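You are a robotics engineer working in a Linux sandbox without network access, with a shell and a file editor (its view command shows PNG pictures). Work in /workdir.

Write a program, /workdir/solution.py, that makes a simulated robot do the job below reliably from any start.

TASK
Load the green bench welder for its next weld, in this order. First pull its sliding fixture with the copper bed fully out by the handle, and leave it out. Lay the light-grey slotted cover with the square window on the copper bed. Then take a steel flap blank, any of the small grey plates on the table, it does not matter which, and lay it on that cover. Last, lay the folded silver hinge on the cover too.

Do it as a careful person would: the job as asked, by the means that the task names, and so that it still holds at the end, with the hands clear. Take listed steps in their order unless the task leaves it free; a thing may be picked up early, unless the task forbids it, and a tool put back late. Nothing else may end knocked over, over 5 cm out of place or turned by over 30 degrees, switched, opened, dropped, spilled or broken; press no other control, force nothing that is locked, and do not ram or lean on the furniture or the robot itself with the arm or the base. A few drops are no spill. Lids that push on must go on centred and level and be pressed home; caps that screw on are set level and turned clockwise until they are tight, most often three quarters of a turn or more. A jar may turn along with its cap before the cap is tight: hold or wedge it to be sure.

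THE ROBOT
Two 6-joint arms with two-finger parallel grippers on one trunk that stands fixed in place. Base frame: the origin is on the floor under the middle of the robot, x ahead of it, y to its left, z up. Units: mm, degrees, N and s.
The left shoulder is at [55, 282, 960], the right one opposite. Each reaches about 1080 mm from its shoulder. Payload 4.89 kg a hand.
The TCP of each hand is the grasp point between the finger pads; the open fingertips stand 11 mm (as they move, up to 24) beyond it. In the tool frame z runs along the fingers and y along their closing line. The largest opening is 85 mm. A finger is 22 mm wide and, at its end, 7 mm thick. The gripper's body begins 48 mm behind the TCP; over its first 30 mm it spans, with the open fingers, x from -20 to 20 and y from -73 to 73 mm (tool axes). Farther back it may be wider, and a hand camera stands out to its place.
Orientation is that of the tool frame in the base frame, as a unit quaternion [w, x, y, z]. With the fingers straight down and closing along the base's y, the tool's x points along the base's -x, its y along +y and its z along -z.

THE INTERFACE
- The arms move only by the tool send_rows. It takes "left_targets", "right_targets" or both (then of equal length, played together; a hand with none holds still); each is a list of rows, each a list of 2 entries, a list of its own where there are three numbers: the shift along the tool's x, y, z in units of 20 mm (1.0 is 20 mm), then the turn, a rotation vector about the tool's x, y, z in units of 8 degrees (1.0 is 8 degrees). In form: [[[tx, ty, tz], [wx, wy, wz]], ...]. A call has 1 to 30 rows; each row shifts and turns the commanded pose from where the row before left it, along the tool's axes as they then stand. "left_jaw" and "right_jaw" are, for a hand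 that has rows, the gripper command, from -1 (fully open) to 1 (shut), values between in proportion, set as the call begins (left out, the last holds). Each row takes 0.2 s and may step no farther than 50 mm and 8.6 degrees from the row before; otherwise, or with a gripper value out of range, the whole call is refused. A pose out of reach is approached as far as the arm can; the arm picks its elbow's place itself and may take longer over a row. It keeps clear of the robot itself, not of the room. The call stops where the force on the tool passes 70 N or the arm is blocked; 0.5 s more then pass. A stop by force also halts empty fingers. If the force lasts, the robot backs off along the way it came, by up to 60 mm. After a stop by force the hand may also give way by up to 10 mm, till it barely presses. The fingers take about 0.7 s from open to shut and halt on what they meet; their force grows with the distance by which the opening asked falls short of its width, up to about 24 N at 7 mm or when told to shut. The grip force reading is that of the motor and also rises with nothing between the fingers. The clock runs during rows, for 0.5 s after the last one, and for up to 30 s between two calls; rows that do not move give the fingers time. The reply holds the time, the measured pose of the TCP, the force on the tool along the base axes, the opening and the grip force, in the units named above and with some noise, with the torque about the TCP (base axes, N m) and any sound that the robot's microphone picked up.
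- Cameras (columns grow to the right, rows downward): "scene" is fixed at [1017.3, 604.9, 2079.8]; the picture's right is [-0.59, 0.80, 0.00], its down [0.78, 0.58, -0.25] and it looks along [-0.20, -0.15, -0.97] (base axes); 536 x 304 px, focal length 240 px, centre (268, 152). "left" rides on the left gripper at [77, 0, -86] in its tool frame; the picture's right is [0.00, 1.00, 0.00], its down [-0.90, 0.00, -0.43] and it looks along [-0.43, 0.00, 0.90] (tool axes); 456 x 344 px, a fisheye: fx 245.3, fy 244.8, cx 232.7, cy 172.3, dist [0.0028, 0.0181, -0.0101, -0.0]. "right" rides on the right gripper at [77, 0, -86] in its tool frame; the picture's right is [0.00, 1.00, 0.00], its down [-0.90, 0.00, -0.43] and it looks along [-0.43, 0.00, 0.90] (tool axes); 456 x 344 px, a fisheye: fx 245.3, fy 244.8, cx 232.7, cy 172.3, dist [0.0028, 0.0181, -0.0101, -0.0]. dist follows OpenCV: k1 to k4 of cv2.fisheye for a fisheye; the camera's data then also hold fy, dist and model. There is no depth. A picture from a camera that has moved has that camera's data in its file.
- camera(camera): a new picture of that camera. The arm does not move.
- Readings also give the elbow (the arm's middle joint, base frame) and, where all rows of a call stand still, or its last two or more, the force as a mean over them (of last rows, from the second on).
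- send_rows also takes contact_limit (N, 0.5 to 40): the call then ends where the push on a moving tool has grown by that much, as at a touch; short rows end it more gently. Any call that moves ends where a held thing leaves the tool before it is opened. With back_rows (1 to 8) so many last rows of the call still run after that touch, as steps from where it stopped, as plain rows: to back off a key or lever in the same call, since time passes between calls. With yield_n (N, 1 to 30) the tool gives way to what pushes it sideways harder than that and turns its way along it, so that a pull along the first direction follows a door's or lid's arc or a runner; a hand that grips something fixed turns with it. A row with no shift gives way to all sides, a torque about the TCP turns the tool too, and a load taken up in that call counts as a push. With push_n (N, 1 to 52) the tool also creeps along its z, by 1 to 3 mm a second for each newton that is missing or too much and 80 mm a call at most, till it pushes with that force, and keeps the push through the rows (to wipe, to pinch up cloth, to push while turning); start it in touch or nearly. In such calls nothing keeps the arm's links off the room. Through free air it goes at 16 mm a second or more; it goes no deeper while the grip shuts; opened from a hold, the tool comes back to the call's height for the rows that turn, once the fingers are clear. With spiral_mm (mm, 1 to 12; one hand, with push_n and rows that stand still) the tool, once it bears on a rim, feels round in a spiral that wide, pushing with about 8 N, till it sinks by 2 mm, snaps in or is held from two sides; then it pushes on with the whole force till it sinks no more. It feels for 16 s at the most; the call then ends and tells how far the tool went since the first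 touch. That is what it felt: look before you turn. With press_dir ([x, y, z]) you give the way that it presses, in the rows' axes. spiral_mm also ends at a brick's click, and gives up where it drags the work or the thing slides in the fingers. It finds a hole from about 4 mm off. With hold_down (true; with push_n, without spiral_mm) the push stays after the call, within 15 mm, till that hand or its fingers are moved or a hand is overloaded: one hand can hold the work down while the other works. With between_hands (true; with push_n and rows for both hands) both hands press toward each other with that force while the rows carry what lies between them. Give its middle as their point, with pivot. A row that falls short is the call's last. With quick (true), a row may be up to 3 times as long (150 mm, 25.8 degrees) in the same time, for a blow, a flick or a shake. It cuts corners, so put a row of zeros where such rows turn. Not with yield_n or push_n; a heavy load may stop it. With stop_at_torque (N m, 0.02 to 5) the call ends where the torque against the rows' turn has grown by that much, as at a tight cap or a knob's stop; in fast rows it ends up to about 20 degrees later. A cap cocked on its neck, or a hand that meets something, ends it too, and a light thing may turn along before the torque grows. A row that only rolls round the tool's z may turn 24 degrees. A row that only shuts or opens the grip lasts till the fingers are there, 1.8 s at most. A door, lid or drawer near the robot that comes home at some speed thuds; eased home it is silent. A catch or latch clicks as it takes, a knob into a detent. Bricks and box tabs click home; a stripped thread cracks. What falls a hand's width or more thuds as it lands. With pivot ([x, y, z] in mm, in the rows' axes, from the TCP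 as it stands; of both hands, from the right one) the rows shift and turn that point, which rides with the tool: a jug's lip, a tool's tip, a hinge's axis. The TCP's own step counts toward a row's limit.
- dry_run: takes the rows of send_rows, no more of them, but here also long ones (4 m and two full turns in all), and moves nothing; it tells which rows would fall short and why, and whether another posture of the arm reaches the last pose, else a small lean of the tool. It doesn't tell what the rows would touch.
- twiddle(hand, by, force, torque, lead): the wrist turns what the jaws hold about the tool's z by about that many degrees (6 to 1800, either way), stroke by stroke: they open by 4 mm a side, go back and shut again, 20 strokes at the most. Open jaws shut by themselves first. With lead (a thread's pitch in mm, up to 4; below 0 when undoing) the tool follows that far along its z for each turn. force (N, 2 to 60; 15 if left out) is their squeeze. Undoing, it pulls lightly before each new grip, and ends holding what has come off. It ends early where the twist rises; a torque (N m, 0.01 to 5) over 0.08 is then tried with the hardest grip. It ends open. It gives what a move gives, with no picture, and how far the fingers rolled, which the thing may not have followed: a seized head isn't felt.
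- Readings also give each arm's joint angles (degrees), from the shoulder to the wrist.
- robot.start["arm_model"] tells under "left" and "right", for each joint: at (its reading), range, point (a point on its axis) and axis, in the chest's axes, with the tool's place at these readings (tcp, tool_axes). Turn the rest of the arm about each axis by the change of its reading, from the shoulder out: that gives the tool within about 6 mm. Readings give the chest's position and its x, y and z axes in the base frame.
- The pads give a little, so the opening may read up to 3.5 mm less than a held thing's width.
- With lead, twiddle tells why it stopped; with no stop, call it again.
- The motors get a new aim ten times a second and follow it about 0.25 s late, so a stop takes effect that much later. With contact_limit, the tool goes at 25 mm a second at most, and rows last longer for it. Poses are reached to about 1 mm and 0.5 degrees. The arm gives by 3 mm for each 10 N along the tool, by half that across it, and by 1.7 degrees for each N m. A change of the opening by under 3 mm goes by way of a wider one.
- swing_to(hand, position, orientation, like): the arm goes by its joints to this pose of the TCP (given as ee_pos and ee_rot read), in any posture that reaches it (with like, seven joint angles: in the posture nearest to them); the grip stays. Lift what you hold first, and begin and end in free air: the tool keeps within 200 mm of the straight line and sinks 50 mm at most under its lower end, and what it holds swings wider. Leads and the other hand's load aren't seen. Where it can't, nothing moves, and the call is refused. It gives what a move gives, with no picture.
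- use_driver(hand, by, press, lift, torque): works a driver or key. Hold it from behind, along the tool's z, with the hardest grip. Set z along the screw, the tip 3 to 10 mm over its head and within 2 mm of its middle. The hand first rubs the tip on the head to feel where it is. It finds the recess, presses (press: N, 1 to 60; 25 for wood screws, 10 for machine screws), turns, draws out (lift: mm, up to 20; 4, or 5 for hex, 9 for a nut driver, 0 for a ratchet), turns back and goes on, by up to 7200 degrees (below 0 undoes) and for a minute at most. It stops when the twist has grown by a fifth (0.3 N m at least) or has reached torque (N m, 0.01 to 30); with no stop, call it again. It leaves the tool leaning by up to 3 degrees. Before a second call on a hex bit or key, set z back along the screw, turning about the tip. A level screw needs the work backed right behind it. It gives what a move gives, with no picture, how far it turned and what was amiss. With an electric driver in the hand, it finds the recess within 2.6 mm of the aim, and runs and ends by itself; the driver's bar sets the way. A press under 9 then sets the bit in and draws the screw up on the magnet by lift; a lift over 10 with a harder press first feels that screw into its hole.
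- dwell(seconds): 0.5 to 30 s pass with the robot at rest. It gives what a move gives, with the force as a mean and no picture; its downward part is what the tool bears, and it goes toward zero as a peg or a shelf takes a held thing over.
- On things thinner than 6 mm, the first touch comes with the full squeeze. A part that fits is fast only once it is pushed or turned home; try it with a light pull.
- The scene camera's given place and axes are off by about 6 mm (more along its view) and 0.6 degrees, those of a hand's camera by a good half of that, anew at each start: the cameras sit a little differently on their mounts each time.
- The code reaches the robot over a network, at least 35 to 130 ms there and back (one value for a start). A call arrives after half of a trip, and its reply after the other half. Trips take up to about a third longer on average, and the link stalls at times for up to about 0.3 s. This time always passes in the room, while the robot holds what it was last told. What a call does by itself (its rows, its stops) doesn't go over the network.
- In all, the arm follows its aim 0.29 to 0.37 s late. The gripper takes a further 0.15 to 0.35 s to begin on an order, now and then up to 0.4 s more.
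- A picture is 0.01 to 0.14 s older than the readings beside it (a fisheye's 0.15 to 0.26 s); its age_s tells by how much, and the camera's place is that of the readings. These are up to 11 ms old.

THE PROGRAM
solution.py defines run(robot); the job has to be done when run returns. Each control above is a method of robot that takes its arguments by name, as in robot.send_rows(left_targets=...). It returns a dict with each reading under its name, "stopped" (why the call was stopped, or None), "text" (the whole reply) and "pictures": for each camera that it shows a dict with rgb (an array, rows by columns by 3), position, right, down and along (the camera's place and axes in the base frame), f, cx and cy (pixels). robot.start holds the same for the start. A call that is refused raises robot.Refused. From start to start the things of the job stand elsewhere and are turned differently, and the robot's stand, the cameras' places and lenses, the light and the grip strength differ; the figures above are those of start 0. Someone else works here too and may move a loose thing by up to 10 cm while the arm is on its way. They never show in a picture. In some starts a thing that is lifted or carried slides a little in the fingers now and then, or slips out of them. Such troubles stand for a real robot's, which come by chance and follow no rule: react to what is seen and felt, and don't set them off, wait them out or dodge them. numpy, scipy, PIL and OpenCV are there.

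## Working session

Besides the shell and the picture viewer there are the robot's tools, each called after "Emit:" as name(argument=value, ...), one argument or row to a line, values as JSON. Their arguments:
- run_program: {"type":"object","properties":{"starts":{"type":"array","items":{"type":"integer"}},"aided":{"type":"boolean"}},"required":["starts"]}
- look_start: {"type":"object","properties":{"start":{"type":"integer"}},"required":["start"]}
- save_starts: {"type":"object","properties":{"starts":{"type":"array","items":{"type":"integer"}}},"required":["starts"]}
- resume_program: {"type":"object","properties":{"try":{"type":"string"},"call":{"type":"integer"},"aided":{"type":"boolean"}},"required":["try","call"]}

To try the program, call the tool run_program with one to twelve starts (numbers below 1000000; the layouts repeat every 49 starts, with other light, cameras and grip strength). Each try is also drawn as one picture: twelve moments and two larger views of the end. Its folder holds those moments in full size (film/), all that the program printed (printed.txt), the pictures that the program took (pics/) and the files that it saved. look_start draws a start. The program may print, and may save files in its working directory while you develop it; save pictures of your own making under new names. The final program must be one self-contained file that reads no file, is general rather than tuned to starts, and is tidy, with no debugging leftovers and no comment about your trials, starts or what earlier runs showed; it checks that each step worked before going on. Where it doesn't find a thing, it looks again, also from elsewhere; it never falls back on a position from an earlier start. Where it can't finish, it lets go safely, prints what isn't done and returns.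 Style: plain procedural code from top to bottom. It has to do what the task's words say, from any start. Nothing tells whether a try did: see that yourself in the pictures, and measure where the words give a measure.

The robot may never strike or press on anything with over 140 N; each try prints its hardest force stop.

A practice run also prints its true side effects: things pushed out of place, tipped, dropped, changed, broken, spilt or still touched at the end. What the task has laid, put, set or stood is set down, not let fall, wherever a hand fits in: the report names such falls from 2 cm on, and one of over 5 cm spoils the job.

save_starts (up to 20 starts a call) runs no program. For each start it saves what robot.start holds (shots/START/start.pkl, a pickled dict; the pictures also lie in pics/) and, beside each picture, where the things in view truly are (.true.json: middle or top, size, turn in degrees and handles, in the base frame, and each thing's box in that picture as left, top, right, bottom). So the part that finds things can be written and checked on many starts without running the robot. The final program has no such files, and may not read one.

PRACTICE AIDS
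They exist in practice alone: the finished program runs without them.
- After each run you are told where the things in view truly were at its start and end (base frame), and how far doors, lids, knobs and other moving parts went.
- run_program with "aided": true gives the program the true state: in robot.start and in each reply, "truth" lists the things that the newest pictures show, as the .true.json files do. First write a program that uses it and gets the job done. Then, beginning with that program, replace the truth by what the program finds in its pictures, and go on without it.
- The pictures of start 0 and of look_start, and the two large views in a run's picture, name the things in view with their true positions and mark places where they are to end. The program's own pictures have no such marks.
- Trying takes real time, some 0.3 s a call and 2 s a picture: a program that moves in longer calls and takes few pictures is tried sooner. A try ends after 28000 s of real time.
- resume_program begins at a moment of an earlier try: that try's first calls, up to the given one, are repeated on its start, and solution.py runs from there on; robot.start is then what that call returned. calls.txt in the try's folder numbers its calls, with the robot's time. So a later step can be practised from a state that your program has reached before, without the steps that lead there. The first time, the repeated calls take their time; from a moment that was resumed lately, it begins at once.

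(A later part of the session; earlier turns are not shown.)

```bash
cd /workdir && ls . dev runs && wc dev/main.py && sed -n 1,420p dev/main.py
```

```text
.:
dev
pics
runs
shots
solution.py
start0

dev:
a.png
b.png
cal009.pkl
cal011.pkl
e1.py
e2.py
e3.py
e4.py
e5.py
e6.py
geo.py
hook.py
kin.py
lib0.py
m_right.png
m_scene.png
main.py
mont.py
off.py
sc0.png
sc1.png
sheet.py
t1.py
t10.py
t11.py
t12.py
t13.py
t14.py
t15.py
t16.py
t2.py
t3.py
t4.py
t5.py
t6.py
t7.py
t8.py
t9.py
tab.py
vw.py

runs:
002_start1
004_start0
005_start0
006_start19
007_start19
008_start7
009_start0
009_start11
009_start13
009_start15
009_start16
009_start17
009_start26
009_start27
009_start3
009_start5
009_start6
009_start9
010_start0
011_start11
011_start13
011_start15
011_start26
011_start27
011_start3
011_start5
011_start6
  837  4960 37138 dev/main.py
"""Load the bench welder: pull its fixture out, lay the cover on the copper bed, then a flap blank and the hinge on the cover.

Lengths are in mm and angles in degrees. A pose is a 4 x 4 matrix in the base frame. A part's origin is the middle of its
underside; the fixture's origin is the middle of the copper bed, with x pointing into the welder.
"""
import cv2
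import numpy as np
from numpy.linalg import inv, norm
from scipy.optimize import least_squares
from scipy.spatial.transform import Rotation

DOWN = np.diag([-1.0, 1.0, -1.0])
STILL = [[0, 0, 0], [0, 0, 0]]
SIDE = {'left': 1, 'right': -1}
SIZE = {'cover': (105, 220, 8), 'flap': (66, 74, 1), 'hinge': (22, 75, 5)}
OPENING = {'cover': 36, 'flap': 80, 'hinge': 83}    # fingers round the part
HELD = {'cover': 19, 'flap': 73.5, 'hinge': 75}     # width of the part between the fingers
SQUEEZE = {'cover': 0, 'flap': 71.5, 'hinge': 71.5}  # opening asked for; a hard squeeze rides over the thin parts
TCP_TO_CAMERA = (0, -32.5, -110.8)                  # in the camera's axes, as built
BED_HEIGHT = 36
HANDLE = (-110, 0, -9)
STROKE = 105

state = {}  # robot, latest readings, table height, camera corrections, what is held
where = {}  # latest known pose of the fixture and of each part


class Trouble(Exception):
    """A step did not work out."""


# ---------------------------------------------------------------- geometry

def turn(axis, angle):
    return Rotation.from_euler(axis, angle, degrees=True).as_matrix()


def frame(position, rotation=np.eye(3)):
    pose = np.eye(4)
    pose[:3, :3], pose[:3, 3] = rotation, position
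    return pose


def twist(values):
    return frame(values[:3], Rotation.from_rotvec(values[3:6], degrees=True).as_matrix())


def apply(pose, points):
    return np.asarray(points, float) @ pose[:3, :3].T + pose[:3, 3]


def raised(pose, height):
    return frame([0, 0, height]) @ pose


def rotvec(pose):
    return Rotation.from_matrix(pose[:3, :3]).as_rotvec(degrees=True)


def yaw_of(pose):
    return np.degrees(np.arctan2(-pose[0, 1], pose[1, 1]))


def wrap(angle):
    return (angle + 180) % 360 - 180


def attitude(yaw, lean=0, roll=0):
    """Fingers down, turned by yaw; lean tips the hand about its closing line, camera side down, and roll across it."""
    return turn('z', yaw) @ turn('x', roll) @ turn('y', -lean) @ DOWN


def fingertip(opening):
    """How far the fingertips stand beyond the TCP."""
    return np.sqrt(57 ** 2 - (opening / 2 - 6) ** 2) - 32.8


def footprint(name, pose):
    """Points all over a part's underside."""
    x, y = np.meshgrid(np.linspace(-0.5, 0.5, 7) * SIZE[name][0], np.linspace(-0.5, 0.5, 13) * SIZE[name][1])
    return apply(pose, np.c_[x.ravel(), y.ravel(), 0 * x.ravel()])


def gap(points, box):
    """Level distance of each point from a box, which is (pose of the middle of its top, half length, half width)."""
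    local = apply(inv(box[0]), points)[..., :2]
    return norm(np.maximum(np.abs(local) - box[1:], 0), axis=-1)


def part_boxes(but=None):
    return [(where[name] @ frame([0, 0, z]), x / 2, y / 2) for name, (x, y, z) in SIZE.items()
            if name != but and name in where]


def fixture_boxes(fixture):
    return [(fixture @ frame([60, 0, -1]), 130, 128), (fixture @ frame([-92, 0, -4]), 23, 52)]


def welder_boxes():
    return [(where['welder'] @ frame([120, 0, -5]), 200, 150), (where['welder'] @ frame([150, 0, 400]), 195, 330)]


# ---------------------------------------------------------------- edge models

def edge(start, end, z, sign=0, spacing=3.0):
    """Points (x, y, z, normal x, normal y, sign) along an edge; sign 1 means brighter on the normal's side, 0 unknown."""
    start, end = np.array(start, float), np.array(end, float)
    count = max(1, round(norm(end - start) / spacing))
    along = (end - start) / norm(end - start)
    return [[*(start + (end - start) * (i + 0.5) / count), z, along[1], -along[0], sign] for i in range(count)]


def rectangle(x0, x1, y0, y1, z, sign=0, corner=0, spacing=3.0):
    """The four edges, normals outward, without the corners."""
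    return (edge((x0 + corner, y0), (x1 - corner, y0), z, sign, spacing)
            + edge((x1, y0 + corner), (x1, y1 - corner), z, sign, spacing)
            + edge((x1 - corner, y1), (x0 + corner, y1), z, sign, spacing)
            + edge((x0, y1 - corner), (x0, y0 + corner), z, sign, spacing))


def hole(x, y, z, radius):
    angles = np.radians(np.arange(0, 360, 45))
    return [[x + radius * np.cos(a), y + radius * np.sin(a), z, np.cos(a), np.sin(a), 1] for a in angles]


def edge_models():
    cover = rectangle(-51, 51, -108.5, 108.5, 7, 0, 12, 4) + rectangle(-33.5, 33.5, -76, 0, 8, 1, 4) + hole(-26, -93, 8, 5)
    for x in (np.arange(10) - 4.5) * 7.55:
        for y in (16, 43.5, 71):
            cover += rectangle(x - 1.5, x + 1.5, y, y + 19.5, 8, 1, spacing=7)
    flap = rectangle(-33, 33, -37, 37, 1, 0, 2, 2)
    hinge = rectangle(-10.5, 10.5, -37.5, 37.5, 4, 0, 1, 2.5)
    for y in (-26, 0, 26):
        hinge += hole(-3, y, 4, 2)
    fixture = edge((-70, -128), (-70, 128), -5) + edge((-55.5, -66), (-55.5, 66), -4) + edge((55.5, -66), (55.5, 66), 0)
    for side in (-1, 1):
        fixture += edge((-66, 130 * side), (60, 130 * side), -5)
        fixture += edge((-54, 113 * side), (-36, 113 * side), 0) + edge((36, 113 * side), (54, 113 * side), 0)
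        fixture += rectangle(-30, 30, 117.3 * side - 5.6, 117.3 * side + 5.6, 4, 0, 2)
        for end in (-1, 1):
            fixture += rectangle(59.8 * side - 5.7, 59.8 * side + 5.7, 85 * end - 14.2, 85 * end + 14.2, 4, 0, 2)
    return {'cover': np.array(cover), 'flap': np.array(flap), 'hinge': np.array(hinge), 'fixture': np.array(fixture)}


EDGES = edge_models()


# ---------------------------------------------------------------- arm motion

def reading(hand, name):
    return state['reply'][hand + '_' + name]


def tool(hand):
    w, x, y, z = reading(hand, 'ee_rot')
    return frame(reading(hand, 'ee_pos'), Rotation.from_quat([x, y, z, w]).as_matrix())


def arm(hand, pose):
    """For a tool pose: the reach to spare, the last joint's angle and the heading of the arm."""
    wrist = apply(pose, [0, 0, -242]) - state['chest'] - [60, 420 * SIDE[hand], 0]
    heading = np.arctan2(wrist[1], wrist[0]) + np.arcsin(134 * SIDE[hand] / max(norm(wrist[:2]), 134))
    across = np.array([-np.sin(heading), np.cos(heading), 0])
    link = np.cross(pose[:3, 2], across)
    forearm_end = wrist - 100 * link / norm(link)
    spare = 817 - norm(forearm_end - across * (forearm_end @ across))
    return spare, np.degrees(np.arctan2(across @ pose[:3, 0], across @ pose[:3, 1])), np.degrees(heading)


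def in_reach(hand, pose, margin=8):
    spare, roll, _ = arm(hand, pose)
    return spare > margin and abs(roll) < 160


def coordinates(hand, pose):
    """Position, yaw and lean of a tool pose, with the yaw counted the way the wrist has to turn."""
    _, roll, heading = arm(hand, pose)
    upright = pose[:3, :3] @ DOWN
    _, _, z, w = Rotation.from_matrix(upright).as_quat()
    yaw = heading - roll + wrap(np.degrees(2 * np.arctan2(z, w)) - heading + roll)
    return np.r_[pose[:3, 3], yaw, rotvec(turn('z', -yaw) @ upright)[:2]]


def path(hand, start, end, step=40.0):
    """Poses on the straight way from start to end; a part held level stays level."""
    first, last = coordinates(hand, start), coordinates(hand, end)
    count = int(max(norm(last[:3] - first[:3]) / step, norm(last[3:] - first[3:]) / max(step / 5.2, 2))) + 1
    return [frame(c[:3], turn('z', c[3]) @ twist([0, 0, 0, c[4], c[5], 0])[:3, :3] @ DOWN)
            for c in np.linspace(first, last, count + 1)[1:]]


def send(hand, rows, opening=None, **limits):
    """Plays the rows; returns why they stopped short, or None."""
    if opening is not None:
        limits[hand + '_jaw'] = 1 - 2 * opening / 85
    for first in range(0, len(rows), 30):
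        state['reply'] = state['robot'].send_rows(**{hand + '_targets': rows[first:first + 30]}, **limits)
        if state['reply']['stopped']:
            return state['reply']['stopped']
    return None


def play(hand, poses, opening=None, **limits):
    steps = [inv(a) @ b for a, b in zip([tool(hand)] + poses, poses)]
    return send(hand, [[(s[:3, 3] / 20).tolist(), (rotvec(s) / 8).tolist()] for s in steps] + [STILL], opening, **limits)


def follow(hand, poses, opening=None):
    """Moves through free air, where any stop is a trouble."""
    stopped = play(hand, poses, opening)
    if stopped:
        raise Trouble(stopped)


def settle(hand, target, opening=None):
    """Brings the tool exactly to a pose nearby."""
    for _ in range(4):
        follow(hand, path(hand, tool(hand), target, 15), opening)
        error = inv(tool(hand)) @ target
        if norm(error[:3, 3]) < 0.4 and norm(rotvec(error)) < 0.25:
            break


def feel(hand, shift, force):
    """Moves slowly until the tool touches something; returns whether it did."""
    start = tool(hand)
    stopped = play(hand, path(hand, start, frame(shift) @ start, 2), contact_limit=force)
    return stopped is not None


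def travel(hand, target, opening=85):
    """Takes the empty hand to a pose over everything on the table, with the other hand out of its way."""
    other = 'left' if hand == 'right' else 'right'
    if tool(other)[1, 3] * SIDE[other] < 480:
        park(other)
    start, poses = tool(hand), []
    stops = [start, target]
    if norm(target[:2, 3] - start[:2, 3]) > 15 or norm(rotvec(inv(start) @ target)) > 10:
        stops[1:1] = [raised(pose, max(0, state['table'] + 105 - pose[2, 3])) for pose in stops]
    for first, last in zip(stops, stops[1:]):
        poses += path(hand, first, last)
    follow(hand, poses, opening)


def park(hand):
    start = tool(hand)
    above = raised(start, max(0, state['table'] + 105 - start[2, 3]))
    aside = frame([540, 520 * SIDE[hand], state['table'] + 230], attitude(0))
    follow(hand, path(hand, start, above) + path(hand, above, aside))


# ---------------------------------------------------------------- pictures

def camera_pose(pic):
    return pic['given'] @ state['correction'][pic['hand']]


def project(pic, points):
    """Pixels of base-frame points in a fisheye picture."""
    x, y, z = np.moveaxis(apply(inv(camera_pose(pic)), points), -1, 0)
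    radius = np.hypot(x, y) + 1e-9
    angle = np.arctan2(radius, z)
    scale = angle * np.polyval([*pic['dist'][::-1], 1], angle ** 2) / radius
    return np.stack([x * scale, y * scale], -1) * pic['focal'] + pic['centre']


def rays(pic, pixels):
    """Directions, in the camera's axes, in which the pixels look."""
    plane = (pixels - pic['centre']) / pic['focal']
    radius = norm(plane, axis=-1, keepdims=True) + 1e-9
    angle = radius
    for _ in range(8):
        angle = radius / np.polyval([*pic['dist'][::-1], 1], angle ** 2)
    return np.concatenate([plane / radius * np.sin(angle), np.cos(angle)], -1)


def sample(pic, points):
    """The picture's values at a grid of base-frame points, and which of them are in plain view."""
    pixels = project(pic, points).astype(np.float32)
    return (cv2.remap(pic['image'], pixels, None, cv2.INTER_CUBIC, borderMode=cv2.BORDER_REPLICATE),
            cv2.remap(pic['clear'], pixels, None, cv2.INTER_NEAREST) > 0)


def picture(hand):
    """A hand camera's picture as log brightness and two colour differences, with the gripper masked out."""
    shot = state['robot'].camera(camera=hand)['pictures'][hand]
    axes = Rotation.from_matrix(np.array([shot['right'], shot['down'], shot['along']]).T).as_matrix()
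    opponent = np.array([[1 / 3, 1 / 3, 1 / 3], [1, 0, -1], [-0.5, 1, -0.5]], np.float32)
    pic = {'hand': hand, 'given': frame(tool(hand)[:3, 3], axes) @ frame(TCP_TO_CAMERA), 'dist': list(shot['dist']),
           'focal': np.array([shot['f'], shot['fy']]), 'centre': np.array([shot['cx'], shot['cy']]),
           'image': np.log(shot['rgb'].astype(np.float32) + 20) @ opponent.T}
    clear = np.zeros(shot['rgb'].shape[:2], np.uint8)
    clear[2:-20, 4:-4] = 1
    half = reading(hand, 'grip_width') / 2
    tip = fingertip(2 * half)
    for side in (-1, 1):
        pad = [[x, side * y, z] for x in (-12, 12) for y in (half - 0.5, half + 9) for z in (tip + 0.5, tip - 38)]
        links = [[x, side * y, z] for x in (-20, 20)
                 for y, z in ((half + 2, tip - 44), (half + 20, tip - 40), (75, -55), (75, -80), (10, -80))]
        for solid in (pad, links):
            pixels = project(pic, apply(tool(hand), solid)).astype(np.int32)
            cv2.fillConvexPoly(clear, cv2.convexHull(pixels), 0)
    pic['clear'] = cv2.erode(clear, np.ones((5, 5), np.uint8))
    return pic


def look(hand, point, rotation, distance):
    """A picture with the point well ahead of the fingers, from as near that distance as the arm reaches."""
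    pose = frame(point, rotation) @ frame(np.array([-77, 0, 86]) - distance * np.array([-0.3, 0, 0.954]))
    while arm(hand, pose)[0] < 15:
        heading = np.radians(arm(hand, pose)[2])
        pose = frame([-10 * np.cos(heading), -10 * np.sin(heading), 0]) @ pose
    travel(hand, pose)
    return picture(hand)


def plane_grid(pose, half, step):
    x, y = np.meshgrid(np.arange(-half[0], half[0], step), np.arange(-half[1], half[1], step))
    return apply(pose, np.stack([x, y, 0 * x], -1))


# ---------------------------------------------------------------- camera calibration

def grain_matches(pics, centre, reach):
    """Patches of the table's grain seen in two pictures, as rows of (picture, picture, pixel, pixel)."""
    step, half = 0.9, 18
    span = int(reach / step)
    grid = plane_grid(frame([*centre, state['table']]), (130, 150), step)
    grains, usable, matches = [], [], []
    for pic in pics:
        image, clear = sample(pic, grid)
        grain = cv2.GaussianBlur(image[..., 0], (0, 0), 1.2) - cv2.GaussianBlur(image[..., 0], (0, 0), 6)
        grains.append(np.clip(grain, -0.05, 0.05))
        usable.append(cv2.erode((clear & (np.abs(grain) < 0.2)).astype(np.uint8), np.ones((2 * half + 1,) * 2, np.uint8)))
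    border = half + span
    for i in range(len(pics)):
        for j in range(i + 1, len(pics)):
            for v in range(border, grid.shape[0] - border, 24):
                for u in range(border, grid.shape[1] - border, 24):
                    if not (usable[i][v, u] and usable[j][v, u]):
                        continue
                    score = cv2.matchTemplate(grains[j][v - border:v + border + 1, u - border:u + border + 1],
                                              grains[i][v - half:v + half + 1, u - half:u + half + 1], cv2.TM_CCOEFF_NORMED)
                    _, best, _, (a, b) = cv2.minMaxLoc(score)
                    if best > 0.6 and 0 < min(a, b) and max(a, b) < 2 * span:
                        shift = np.array([a + peak(*score[b, a - 1:a + 2]) - span, b + peak(*score[b - 1:b + 2, a]) - span, 0])
                        matches.append([i, j, *project(pics[i], grid[v, u]), *project(pics[j], grid[v, u] + shift * step)])
    return np.array(matches).reshape(-1, 6)


def peak(before, top, after):
    """Where, between three samples, their parabola peaks."""
    return np.clip(0.5 * (before - after) / np.minimum(before - 2 * top + after, -1e-9), -0.5, 0.5)


def grain_errors(values, cameras, directions):
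    """How far apart the two sightings of each patch fall on the table, for a camera correction and a table height."""
    poses = cameras @ twist(values)
    along = np.einsum('...ij,...j->...i', poses[..., :3, :3], directions)
    hits = poses[..., :2, 3] + along[..., :2] * (values[6] - poses[..., 2:3, 3]) / along[..., 2:]
    return (hits[:, 0] - hits[:, 1]).ravel()


def solve_mount(hand, pics, centre):
    """Finds how the camera really sits on the hand, and the table's height; returns whether the views agree."""
    values = np.r_[np.zeros(6), state['table']]
    for reach in (16, 4):
        matches = grain_matches(pics, centre, reach)
        if len(matches) < 100:
            return False
        cameras = np.array([pic['given'] for pic in pics])[matches[:, :2].astype(int)]
        directions = rays(pics[0], matches[:, 2:].reshape(-1, 2, 2))
        for loss in ('soft_l1', 'cauchy'):
            values = least_squares(grain_errors, values, loss=loss, f_scale=0.4, args=(cameras, directions)).x
        state['correction'][hand], state['table'] = twist(values), values[6]
    return np.median(np.abs(grain_errors(values, cameras, directions))) < 0.5


def calibrate(hand):
    """Looks at one stretch of table from many sides and distances."""
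    centre, pics = (750, 230 * SIDE[hand]), []
    for extra in (0, 25):
        for yaw, lean, distance in ((0, 0, 300), (-70, 0, 200), (-70, 25, 170), (0, 28, 220), (0, 0, 170), (90, 28, 170),
                                    (90, 5, 220)):
            pics.append(look(hand, [*centre, state['table']], attitude(-SIDE[hand] * (yaw + extra), lean), distance + extra))
        if solve_mount(hand, pics, centre):
            return
    raise Trouble('the %s camera could not be calibrated' % hand)


# ---------------------------------------------------------------- finding things

def edge_field(pics, grid):
    """Direction (as a doubled angle) and clearness of the edges on a plane, averaged over the pictures."""
    total, count = np.zeros(grid.shape[:2], complex), np.zeros(grid.shape[:2])
    for pic in pics:
        image, clear = sample(pic, grid)
        down, right = np.gradient(cv2.GaussianBlur(image, (0, 0), 0.8), axis=(0, 1))
        field = ((right + 1j * down) ** 2).sum(-1)
        weight = clear / norm(grid - camera_pose(pic)[:3, 3], axis=-1) ** 4
        total += weight * field / (np.abs(field) + 0.03 ** 2)
        count += weight
    total /= count + 1e-30
    return np.dstack([total.real, total.imag]).astype(np.float32)


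def search(name, pics, middle, half, step, yaws, barred=()):
    """The pose in the plane of middle, within half of it and outside the barred boxes, where the thing's edges match best."""
    level = np.median(EDGES[name][:, 2])
    edges = EDGES[name][np.abs(EDGES[name][:, 2] - level) < 4]
    radius = int(norm(edges[:, :2], axis=1).max() / step) + 2
    grid = plane_grid(middle @ frame([0, 0, level]), np.add(half, radius * step), step)
    field = edge_field(pics, grid)
    places = grid[radius:-radius, radius:-radius]
    allowed = np.ones(places.shape[:2], bool)
    for box in barred:
        allowed &= gap(places, box) > 0
    best, pose = -np.inf, None
    for yaw in yaws:
        spin = np.exp(1j * np.radians(yaw))
```

```bash
cd /workdir && sed -n 420,1100p dev/main.py
```

```text
        spin = np.exp(1j * np.radians(yaw))
        points = (edges[:, 0] + 1j * edges[:, 1]) * spin / step
        normals = ((edges[:, 3] + 1j * edges[:, 4]) * spin) ** 2
        template = np.zeros((2 * radius + 1, 2 * radius + 1, 2), np.float32)
        np.add.at(template, (np.rint(points.imag).astype(int) + radius, np.rint(points.real).astype(int) + radius),
                  np.c_[normals.real, normals.imag] / len(edges))
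        score = np.where(allowed, cv2.matchTemplate(field, template, cv2.TM_CCORR), -1)
        row, column = np.unravel_index(score.argmax(), score.shape)
        if score[row, column] > best:
            best = score[row, column]
            pose = frame(places[row, column], middle[:3, :3] @ turn('z', yaw)) @ frame([0, 0, -level])
    return pose, best


def sight_edges(name, pose, pic, span):
    """Looks across each model edge in view for the real one.

    Returns the model points, the normals of the planes through the camera and the edges found (scaled to pixels),
    the points' offsets from these planes, and the edges' strengths.
    """
    edges, eye = EDGES[name], camera_pose(pic)[:3, 3]
    points, normals = apply(pose, edges[:, :3]), edges[:, 3:5] @ pose[:3, :2].T
    offsets = np.linspace(-span, span, 2 * int(span / 0.25) + 1)
    image, clear = sample(pic, points[:, None] + offsets[:, None] * normals[:, None])
    slope = np.gradient(cv2.GaussianBlur(image, (0, 1), 1.5, sigmaY=0.01), offsets, axis=1)
    strength = np.where(edges[:, 5:] > 0, slope[..., 0], norm(slope, axis=-1))
    top = (strength[:, 1:-1] >= strength[:, :-2]) & (strength[:, 1:-1] > strength[:, 2:])
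    index = 1 + (top * strength[:, 1:-1] * (1 - 0.6 * (offsets[1:-1] / span) ** 2)).argmax(1)
    rows = np.arange(len(edges))
    found = offsets[index] + peak(*(strength[rows, index + k] for k in (-1, 0, 1))) * (offsets[1] - offsets[0])
    planes = np.cross(points + found[:, None] * normals - eye, np.cross(pose[:3, 2], normals))
    planes *= pic['focal'][0] / (norm(planes, axis=1) * norm(points - eye, axis=1))[:, None]
    strength = strength[rows, index] * top[rows, index - 1]
    seen = clear.all(1)
    return points[seen], planes[seen], (planes * (points - eye)).sum(1)[seen], strength[seen]


def fit(name, pose, pics, loose):
    """Refines a pose so that the model's edges lie on the pictures'. A thing that is not loose keeps its height and level.

    Returns the pose and the share of the edges in view that bear it out.
    """
    doubt = np.array([10, 10, 3, 3, 3, 10] if loose else [10, 10, 0.001, 0.001, 0.001, 10])
    guess = pose
    for span in (4, 3, 2.5, 2, 2):
        points, planes, errors, strength = map(np.concatenate, zip(*(sight_edges(name, pose, pic, span) for pic in pics)))
        if len(points) < 0.25 * len(EDGES[name]):
            return guess, 0.0
        planes = planes @ pose[:3, :3]
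        jacobian = np.c_[planes, np.radians(np.cross(apply(inv(pose), points), planes))]
        drift = inv(guess) @ pose
        drift, change = np.r_[drift[:3, 3], rotvec(drift)], np.zeros(6)
        trust = np.clip(strength / 0.04, 0, 1)
        for scale in (span, span / 2, span / 3, span / 3):
            weights = trust / (1 + ((errors + jacobian @ change) / scale) ** 2)
            change = -np.linalg.solve(jacobian.T * weights @ jacobian + np.diag(doubt ** -2.0),
                                      jacobian.T * weights @ errors + drift / doubt ** 2)
        pose = pose @ twist(change)
    return pose, np.mean(trust * (np.abs(errors + jacobian @ change) < 1.2))


def measure(name, guess, pics, loose=False, within=14):
    """The pose of a thing that should be near the guess, or None if it is not there."""
    pose, _ = search(name, pics, guess, (within, within), 1.0, np.arange(-8, 9, 1 if name in ('cover', 'fixture') else 2))
    pose, share = fit(name, pose, pics, loose)
    return pose if share > 0.5 else None


def survey(yaw=0):
    """Pictures of the whole working area, from high up."""
    pics = []
    for hand, lanes in (('left', (450, 200)), ('right', (-20, -290))):
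        for y in lanes:
            for x, lean in ((640, 0), (880, 20)):
                pics.append(look(hand, [x, y, state['table']], attitude(yaw, lean), 330))
    return pics


def spot(name, pics, middle, half, height):
    """The likeliest pose of a part lying at that height near the middle, or None."""
    barred = welder_boxes()[1:]
    if height < state['table'] + 1:
        barred += part_boxes(but=name)[:1] * (name != 'cover') + welder_boxes()[:1] + fixture_boxes(where['fixture'])[:1]
    pose, _ = search(name, pics, frame([*middle, height]), half, 2.0 if name == 'cover' else 1.5,
                     np.arange(0, 180 if name == 'flap' else 360, 3 if name == 'cover' else 5), barred)
    pose, share = fit(name, pose, pics, loose=False)
    return pose if share > 0.5 else None


def spot_on_table(name, pics):
    """Searches the table in front of the welder."""
    return spot(name, pics, apply(where['welder'], [-340, 80, 0])[:2], (190, 540), state['table'])


def seek(name):
    """Finds a part again: first round where it last was, on the table or the fixture, then all over the table."""
    if name in where:
        last = where.pop(name)[:3, 3]
        bed = where['fixture'][2, 3]
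        hand = 'left' if last[1] > 120 else 'right'
        for yaw in (0, -50 * SIDE[hand]):
            pics = [look(hand, [*last[:2], state['table']], attitude(yaw, 15), 320)]
            for height in (state['table'], bed + SIZE['cover'][2] * (name != 'cover')):
                pose = spot(name, pics, last[:2], (150, 150), height)
                if pose is not None and (height < bed or gap(pose[:3, 3], fixture_boxes(where['fixture'])[0]) == 0):
                    where[name] = pose
                    return
    for yaw in (0, 40):
        pose = spot_on_table(name, survey(yaw))
        if pose is not None:
            where[name] = pose
            return
    raise Trouble('the %s was not found' % name)


def view_fixture():
    """Pictures of the fixture from the front and from the side."""
    fixture = where['fixture']
    return [look('right', apply(fixture, point), fixture[:3, :3] @ rotation, distance)
            for point, rotation, distance in (([0, 0, 0], attitude(0, 28), 220), ([-20, 0, 0], attitude(75, 25, -15), 220))]


def measure_fixture(pics, within=14):
    pose = measure('fixture', where['fixture'], pics, True, within)
    if pose is None:
        raise Trouble('the fixture is not where it was expected')
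    where['fixture'] = frame(pose[:3, 3], turn('z', yaw_of(pose)))


def find_everything():
    for hand in SIDE:
        calibrate(hand)
    for yaw in (0, 40):
        pics = survey(yaw)
        pose, _ = search('fixture', pics, frame([1050, 0, state['table'] + BED_HEIGHT]), (200, 300), 2.0, np.arange(-20, 21, 2))
        pose, share = fit('fixture', pose, pics, loose=False)
        if share > 0.4:
            break
    else:
        raise Trouble('the welder was not found')
    where['fixture'] = where['welder'] = pose
    for name in SIZE:
        pose = spot_on_table(name, pics)
        if pose is None:
            seek(name)
        else:
            where[name] = pose


# ---------------------------------------------------------------- planning grips

def grip_at(name, x, y, yaw, lean, roll=0):
    """The tool's pose in the part's frame, with the lowest edge of the fingertips at (x, y) on the part's underside."""
    return frame([x, y, 0], attitude(yaw, lean, roll)) @ frame([-11 if lean else 0, 0, -fingertip(HELD[name])])


def grips(name, final):
    """Ways to hold a part, best first. The final ones serve for laying it on the fixture."""
    if name == 'cover':
        leaning = [grip_at(name, 43, -10, -90, lean) for lean in (25, 30)]
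        upright = [grip_at(name, x, -18, yaw, 0) for yaw in (-90, 90) for x in (43, -43)]
        others = [grip_at(name, x, y, yaw, 25) for y, yaw in ((-10, -90), (-24, 90)) for x in (43, -43)]
        return leaning if final else upright + others
    leaning = [grip_at(name, 0, 0, yaw, lean) for lean in (25, 30) for yaw in (0, 180)]
    return leaning if final or name == 'flap' else leaning + [grip_at(name, 0, 0, yaw, 0) for yaw in (0, 180)]


def hand_fits(name, pose):
    """Whether the hand, opened for the part, is clear of everything else at that pose."""
    half = OPENING[name] / 2
    tip = fingertip(OPENING[name])
    points = [[x, side * y, z] for side in (-1, 1) for x in (-11, 0, 11)
              for y, z in ((half, tip), (half + 8, tip), (half + 10, tip - 20), (half + 24, tip - 38), (73, -48))]
    points = apply(pose, points + [[x, y, -80] for x in (55, 95) for y in (-22, 22)])
    return not any(((gap(points, box) < 3) & (points[:, 2] < box[0][2, 3] + 2)).any() for box in obstacles(name, pose))


def obstacles(name, pose):
    """What stands higher than the surface that the fingertips work on."""
    surface = apply(pose, [0, 0, fingertip(HELD[name])])[2] - 6
    boxes = part_boxes(but=name) + fixture_boxes(where['fixture']) + welder_boxes()
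    return [box for box in boxes if surface < state['table'] + 10 or box[0][2, 3] > surface + 12]


def workable(hand, name, pose):
    return in_reach(hand, raised(pose, 15)) and hand_fits(name, pose)


def plan(name, hands, goals, final):
    """The first hand, grip and goal with which the part can be both taken and laid down, or None."""
    ways = [(hand, grip) for grip in grips(name, final) for hand in hands if workable(hand, name, where[name] @ grip)]
    for goal in goals:
        for hand, grip in ways:
            if workable(hand, name, goal @ grip):
                return hand, grip, goal
    return None


def fixture_out():
    return where['welder'] @ frame([-STROKE, 0, 0])


def free_spots(name):
    """Places on the table, nearest first, clear of the fixture's way, where the right hand can take the part for good."""
    boxes = part_boxes(but=name) + fixture_boxes(fixture_out())
    height = state['table'] - where['welder'][2, 3]
    spots = [where['welder'] @ frame([x, y, height], turn('z', yaw))
             for x in range(-390, -239, 25) for y in range(-300, 321, 40) for yaw in ([180] if name == 'cover' else [0, 180])]
    spots.sort(key=lambda pose: norm(pose[:2, 3] - where[name][:2, 3]))
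    return [pose for pose in spots if all(gap(footprint(name, pose), box).min() > 35 for box in boxes)
            and any(in_reach('right', pose @ grip, 50) for grip in grips(name, True)[:2])]


def goals_on_fixture(name):
    """Where a part is to be laid, best first; the later ones ask less reach."""
    if name == 'cover':
        near_edge = frame([-SIZE[name][0] / 2, 0, 0])
        return [where['fixture'] @ near_edge @ frame([0, 0, 0], turn('y', -tilt)) @ inv(near_edge)
                @ frame([0, 0, 0], turn('z', 180)) for tilt in (0, 4, 7, 10, 13)]
    x = -13 if name == 'flap' else 36
    return [where['cover'] @ frame([x, y, SIZE['cover'][2]], turn('z', yaw)) for y in (44, 56, 66) for yaw in (0, 180)]


# ---------------------------------------------------------------- handling parts

def holding(hand, name):
    width = reading(hand, 'grip_width')
    return HELD[name] - 3.5 < width < HELD[name] + 3 and width > SQUEEZE[name] + 0.5


def see_in_hand(hand, name, grip):
    """The grip as it really is. A sag is left out of it, as the part flattens when it is laid down."""
    expected = tool(hand) @ inv(grip)
    pose = measure(name, expected, [picture(hand)], True, 10) if holding(hand, name) else None
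    if pose is None:
        raise Trouble('the %s is not in the fingers' % name)
    slip = inv(expected) @ pose
    pinch = apply(grip, [0, 0, fingertip(HELD[name])]) * [1, 1, 0]
    level = frame(apply(slip, pinch), turn('z', yaw_of(slip))) @ frame(-pinch)
    return inv(level) @ grip


def take(hand, name, grip):
    """Grips the part and lifts it a little. Returns the true grip, or None if the part lay elsewhere than planned for."""
    planned = where[name]
    for height in (70, 20):
        travel(hand, raised(where[name] @ grip, height), 85 if height > 20 else OPENING[name])
        pose = measure(name, where[name], [picture(hand)])
        if pose is None:
            seek(name)
            return None
        where[name] = pose
        if norm(pose[:3, 3] - planned[:3, 3]) > 8:
            return None
    target = where[name] @ grip
    settle(hand, raised(target, 10))
    if not feel(hand, [0, 0, -20], 4) or tool(hand)[2, 3] > target[2, 3] + 2.5:
        raise Trouble('the fingers did not get down beside the %s' % name)
    if name == 'cover':
        follow(hand, [raised(tool(hand), 2)])
    state['held'] = hand, name
    send(hand, [STILL] * 4, SQUEEZE[name])
    if not holding(hand, name):
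        raise Trouble('the fingers missed the %s' % name)
    follow(hand, path(hand, tool(hand), raised(tool(hand), 16), 4))
    return see_in_hand(hand, name, grip)


def carry(hand, name, grip, goal):
    """Carries the part to above its goal: low over the table, rising where it nears the fixture."""
    start, boxes, poses = tool(hand), fixture_boxes(where['fixture']) + welder_boxes()[:1], []
    for pose in [start] + path(hand, start, goal @ grip, 20):
        underside = footprint(name, pose @ inv(grip))
        distance = min(gap(underside, box).min() for box in boxes)
        height = max(state['table'] + 22, where['fixture'][2, 3] + 24 - max(0, distance - 25))
        poses.append(raised(pose, height - underside[:, 2].min()))
    follow(hand, path(hand, start, poses[0], 10) + poses[1:])


def lay(hand, name, grip, goal):
    """Lines the part up just over its goal, lowers it until it bears and lets go."""
    for _ in range(4):
        settle(hand, raised(goal @ grip, 10))
        grip = see_in_hand(hand, name, grip)
        error = inv(goal) @ raised(tool(hand), -10) @ inv(grip)
        if norm(error[:2, 3]) < 0.5 and abs(yaw_of(error)) < (0.3 if name == 'cover' else 2):
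            break
    if not feel(hand, [0, 0, -18], 3):
        raise Trouble('the %s did not come to rest' % name)
    where[name] = tool(hand) @ inv(grip)
    let_go(hand, name)


def let_go(hand, name):
    send(hand, [STILL] * 3, OPENING[name] + 2)
    state['held'] = None
    follow(hand, path(hand, tool(hand), raised(tool(hand), 30), 10))


def recover():
    """After a trouble: sets down whatever may be held, right where the hand is."""
    if state['held']:
        hand, name = state['held']
        where[name] = frame(tool(hand)[:3, 3])
        if holding(hand, name):
            feel(hand, [0, 0, state['table'] - tool(hand)[2, 3]], 4)
        let_go(hand, name)
        seek(name)


def move_part(name, hand, grip, goal):
    """Takes the part to the goal; returns False if it had to be found anew first."""
    grip = take(hand, name, grip)
    if grip is None:
        return False
    carry(hand, name, grip, goal)
    lay(hand, name, grip, goal)
    return True


def set_aside(name):
    """Moves the part to a free spot on the table."""
    way = plan(name, ['right', 'left'], free_spots(name), False)
    if way is None:
        raise Trouble('no hand can get at the %s' % name)
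    if move_part(name, *way):
        where[name] = frame([*where[name][:2, 3], state['table']], turn('z', yaw_of(where[name])))


# ---------------------------------------------------------------- the steps of the job

def in_the_way(name):
    return any(gap(footprint(name, where[name]), box).min() < 22 for box in fixture_boxes(fixture_out()))


def clear_the_way():
    """Moves parts that the fixture would cover when it comes out."""
    for name in SIZE:
        if in_the_way(name):
            set_aside(name)
    return not any(in_the_way(name) for name in SIZE)


def pull_fixture():
    """Pulls the fixture out by its handle until it stops; returns whether it is seen to be out."""
    measure_fixture(view_fixture(), STROKE)
    if state['stop'] is None:
        where['welder'] = where['fixture']
    grasp = where['fixture'] @ frame(HANDLE, attitude(90, 0, -35)) @ frame([0, 0, -13])
    travel('right', grasp @ frame([0, 0, -45]), 28)
    settle('right', grasp @ frame([0, 0, -30]))
    if play('right', path('right', tool('right'), grasp, 4), contact_limit=10):
        raise Trouble('the fingers met something at the handle')
    send('right', [STILL] * 3, 0)
    gripped = 5 < reading('right', 'grip_width') < 14
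    start = tool('right')
    at_stop = gripped and feel('right', -(STROKE + 15) * where['fixture'][:3, 0], 12)
    where['fixture'] = where['fixture'] @ frame([-norm(tool('right')[:2, 3] - start[:2, 3]), 0, 0])
    send('right', [STILL] * 3, 28)
    follow('right', path('right', tool('right'), tool('right') @ frame([0, 0, -45]), 15))
    measure_fixture(view_fixture())
    state['stop'] = where['fixture']
    return at_stop and fixture_is_out()


def fixture_is_out():
    return apply(inv(where['welder']), where['fixture'][:3, 3])[0] < 2 - STROKE


def lies_right(name, pics):
    """Whether the pictures show the cover down in its nest, or a small part flat on the cover."""
    pose = measure(name, where[name], pics, True)
    if pose is None:
        return False
    where[name] = pose
    if name == 'cover':
        points = apply(inv(where['fixture']), footprint(name, pose))
        return (np.abs(points).max(0) < [56, 114, 2.5]).all()
    points = apply(inv(where['cover']), footprint(name, pose)) - [0, 0, SIZE['cover'][2]]
    return (np.abs(points).max(0) < [55, 112, 4]).all()


def load(name):
    """One go at laying the part on the fixture; returns whether it is seen to lie there."""
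    way = plan(name, ['right'], goals_on_fixture(name), True)
    if way is None:
        set_aside(name)
        return False
    if not move_part(name, *way):
        return False
    if name == 'cover':
        where[name] = goals_on_fixture(name)[0]
    pics = view_fixture()
    return lies_right(name, pics)


def persist(step, *arguments):
    """Repeats a step until it reports success."""
    for _ in range(8):
        try:
            recover()
            if step(*arguments):
                return True
        except Trouble as trouble:
            print('Trying again:', trouble)
    return False


def run(robot):
    state.update(robot=robot, reply=robot.start, chest=np.array(robot.start['chest position']), table=750.0, held=None,
                 stop=None, correction={hand: np.eye(4) for hand in SIDE})
    where.clear()
    find_everything()
    persist(clear_the_way)
    persist(pull_fixture)
    for name in SIZE:
        print(name, persist(load, name))
    park('right')
```

```bash
cd /workdir && cat dev/hook.py dev/off.py dev/vw.py
```

```text
# ======== development hooks ========
import pickle, time
np.set_printoptions(precision=2, suppress=True, linewidth=170)
MOVES = []; LOG = []; TRUE = {}; TAG = ['']
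NM = {'slotted vent cover': 'cover', 'steel flap blank': 'flap', 'butt hinge': 'hinge', 'welding nest': 'fixture'}
def _desc(p):
    return 'None' if p is None else '%s yaw %.2f tilt %s' % (p[:3, 3], yaw_of(p), np.degrees(np.arcsin(p[2, :2])))
class _Robot:
    def __init__(s, r): s.r = r; s.start = r.start; s.Refused = r.Refused; s.n = 0
    def camera(s, **k):
        s.n += 1
        r = s.r.camera(**k); s.last = r; s.truth = {}
        for t in r.get('truth', []):
            c = t.get('centre', t.get('top'))
            if t['name'] in NM and not (t['name'] == 'steel flap blank' and c[1] > 560): s.truth[NM[t['name']]] = t
        return r
    def send_rows(s, **k):
        s.n += 1
        r = s.r.send_rows(**k); h = 'left' if 'left_targets' in k else 'right'
        MOVES.append(dict(n=s.n, tag=TAG[-1], hand=h, args=k, reply={a: b for a, b in r.items() if a.startswith(h) or a in ('stopped', 'time_s')}))
        if r['stopped'] or (len(k[h + '_targets']) > 2 and all(x == STILL for x in k[h + '_targets'])):
            print('   #%d' % s.n, h, 'stop:', 'TOUCH' if 'as much as was asked' in str(r['stopped']) else r['stopped'], 'p', r[h + '_ee_pos'], 'F', r[h + '_force'], 'w', r[h + '_grip_width'], 'g', r[h + '_grasp_force'])
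        return r
_picture = picture
def picture(hand):
    p = _picture(hand); R = state['robot']
    p['id'] = len(LOG)
    LOG.append(dict(tag=TAG[-1], call=R.n, shot=R.last['pictures'][hand], hand=hand, truth=R.truth, tool=tool(hand), width=reading(hand, 'grip_width'),
                    corr=state['correction'][hand], table=state['table'], where=dict(where)))
    return p
CALLS = []
def _wrap(fn, show):
    f = globals()[fn]
    def g(*a, **k):
        TAG.append(fn + ':' + ','.join(x for x in a if isinstance(x, str))); t = time.process_time()
        try:
            if show is None: print('>', TAG[-1], '#%d t=%.0f' % (state['robot'].n, state['reply']['time_s']))
            r = f(*a, **k)
        finally: tag = TAG.pop()
        if show: show(tag, a, r, time.process_time() - t)
        return r
    globals()[fn] = g
def _true(name, pics):
    t = LOG[pics[-1]['id']]['truth'].get(name)
    return '' if not t else 'TRUE %s %s %s' % (t.get('centre', t.get('top')), t.get('yaw'), t.get('tilt', ''))
def _fit(tag, a, r, dt):
    CALLS.append(dict(tag=TAG[:], name=a[0], guess=a[1], ids=[p['id'] for p in a[2]], pose=r[0], share=r[1]))
    print('  fit', a[0], '#%d' % state['robot'].n, _desc(r[0]), 'share %.2f' % r[1], 'score %.2f' % TRUE.get('score', 0), _true(a[0], a[2]))
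_wrap('fit', _fit)
_wrap('search', lambda tag, a, r, dt: TRUE.update(score=r[1]))
_wrap('solve_mount', lambda tag, a, r, dt: print('  mount', a[0], r, state['correction'][a[0]][:3, 3], rotvec(state['correction'][a[0]]), '%.2f' % state['table'], 'cpu %.1f' % dt))
_wrap('plan', lambda tag, a, r, dt: print('  plan', a[0], a[1], r and (r[0], 'grip', r[1][:3, 3], r[1][:3, 2], 'goal', _desc(r[2]))))
for _f in ('calibrate', 'survey', 'seek', 'take', 'carry', 'lay', 'set_aside', 'pull_fixture', 'view_fixture', 'load'):
    _wrap(_f, None)
_run = run
import io, builtins
OUT = io.StringIO()
def print(*a):
    builtins.print(*a, file=OUT)
    if not str(a[0]).startswith((' ', '>')): builtins.print(*a)
def run(robot):
    try: _run(_Robot(robot))
    finally:
        pickle.dump(dict(MOVES=MOVES, LOG=LOG, CALLS=CALLS, corr=state['correction'], table=state['table']), open('log.pkl', 'wb'))
        open('trace.txt', 'w').write(OUT.getvalue())
        print('end', state['robot'].n, 'calls', state['reply']['time_s'], 's')
import sys,pickle,time; sys.path.insert(0,'/workdir/dev')
import main as M
from main import *
np.set_printoptions(precision=2, suppress=True, linewidth=170)
def L(f): return pickle.load(open(f,'rb'))
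class Fake:
    def camera(s,camera): return {'pictures':{camera:s.shot}}
def mk(shot,hand,T,w):
    f=Fake(); f.shot=shot; q=Rotation.from_matrix(T[:3,:3]).as_quat()
    state.update(robot=f,reply={hand+'_ee_pos':T[:3,3],hand+'_ee_rot':[q[3],*q[:3]],hand+'_grip_width':w},chest=np.array([0,0,960.]))
    p=picture(hand); p['rgb']=shot['rgb']; return p
def desc(p): return 'None' if p is None else '%s yaw %.2f tilt %s' % (p[:3, 3], yaw_of(p), np.degrees(np.arcsin(p[2, :2])))
def overlay(p,items=(),sc=2,text=''):
    im=p['rgb'][...,::-1].copy(); im[p['clear']==0]=im[p['clear']==0]*0.7+np.array([60,0,0])
    im=cv2.resize(im,None,fx=sc,fy=sc,interpolation=cv2.INTER_CUBIC)
    for n,T in items:
        if T is None: continue
        for u in project(p,apply(T,EDGES[n][:,:3])):
            u=(u+0.5)*sc-0.5
            if 0<=u[0]<im.shape[1]-1 and 0<=u[1]<im.shape[0]-1: im[int(round(u[1])),int(round(u[0]))]=(0,255,0)
            if sc>=2 and 0<=u[0]<im.shape[1]-2 and 0<=u[1]<im.shape[0]-1: im[int(round(u[1])),int(round(u[0]))+1]=(0,255,0)
    cv2.putText(im,text,(5,15),0,0.5,(0,255,255),1)
    return im
def sheet(ims,cols,out='/workdir/dev/a.png'):
    ims=list(ims)
    while len(ims)%cols: ims.append(ims[0]*0)
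    cv2.imwrite(out,np.vstack([np.hstack(ims[i:i+cols]) for i in range(0,len(ims),cols)]))
def load_log(d):
    g=L(d+'/log.pkl'); state['correction']=g['corr']; state['table']=g['table']
    g['pics']=[mk(a['shot'],a['hand'],a['tool'],a['width']) for a in g['LOG']]
    return g
from off import *
# usage: run:call[:k] ...  shows the fits made at that call
ims=[]
for a in sys.argv[1:]:
    d,*ns=a.split(':'); g=load_log('runs/'+d)
    for n in ns:
        for i,e in enumerate(g['LOG']):
            if e['call']==int(n):
                it=[(c['name'],c['pose']) for c in g['CALLS'] if i in c['ids']]
                ims.append(overlay(g['pics'][i],it,1.5,'%s #%s %s'%(d,n,e['tag'])))
sheet(ims,3)
```

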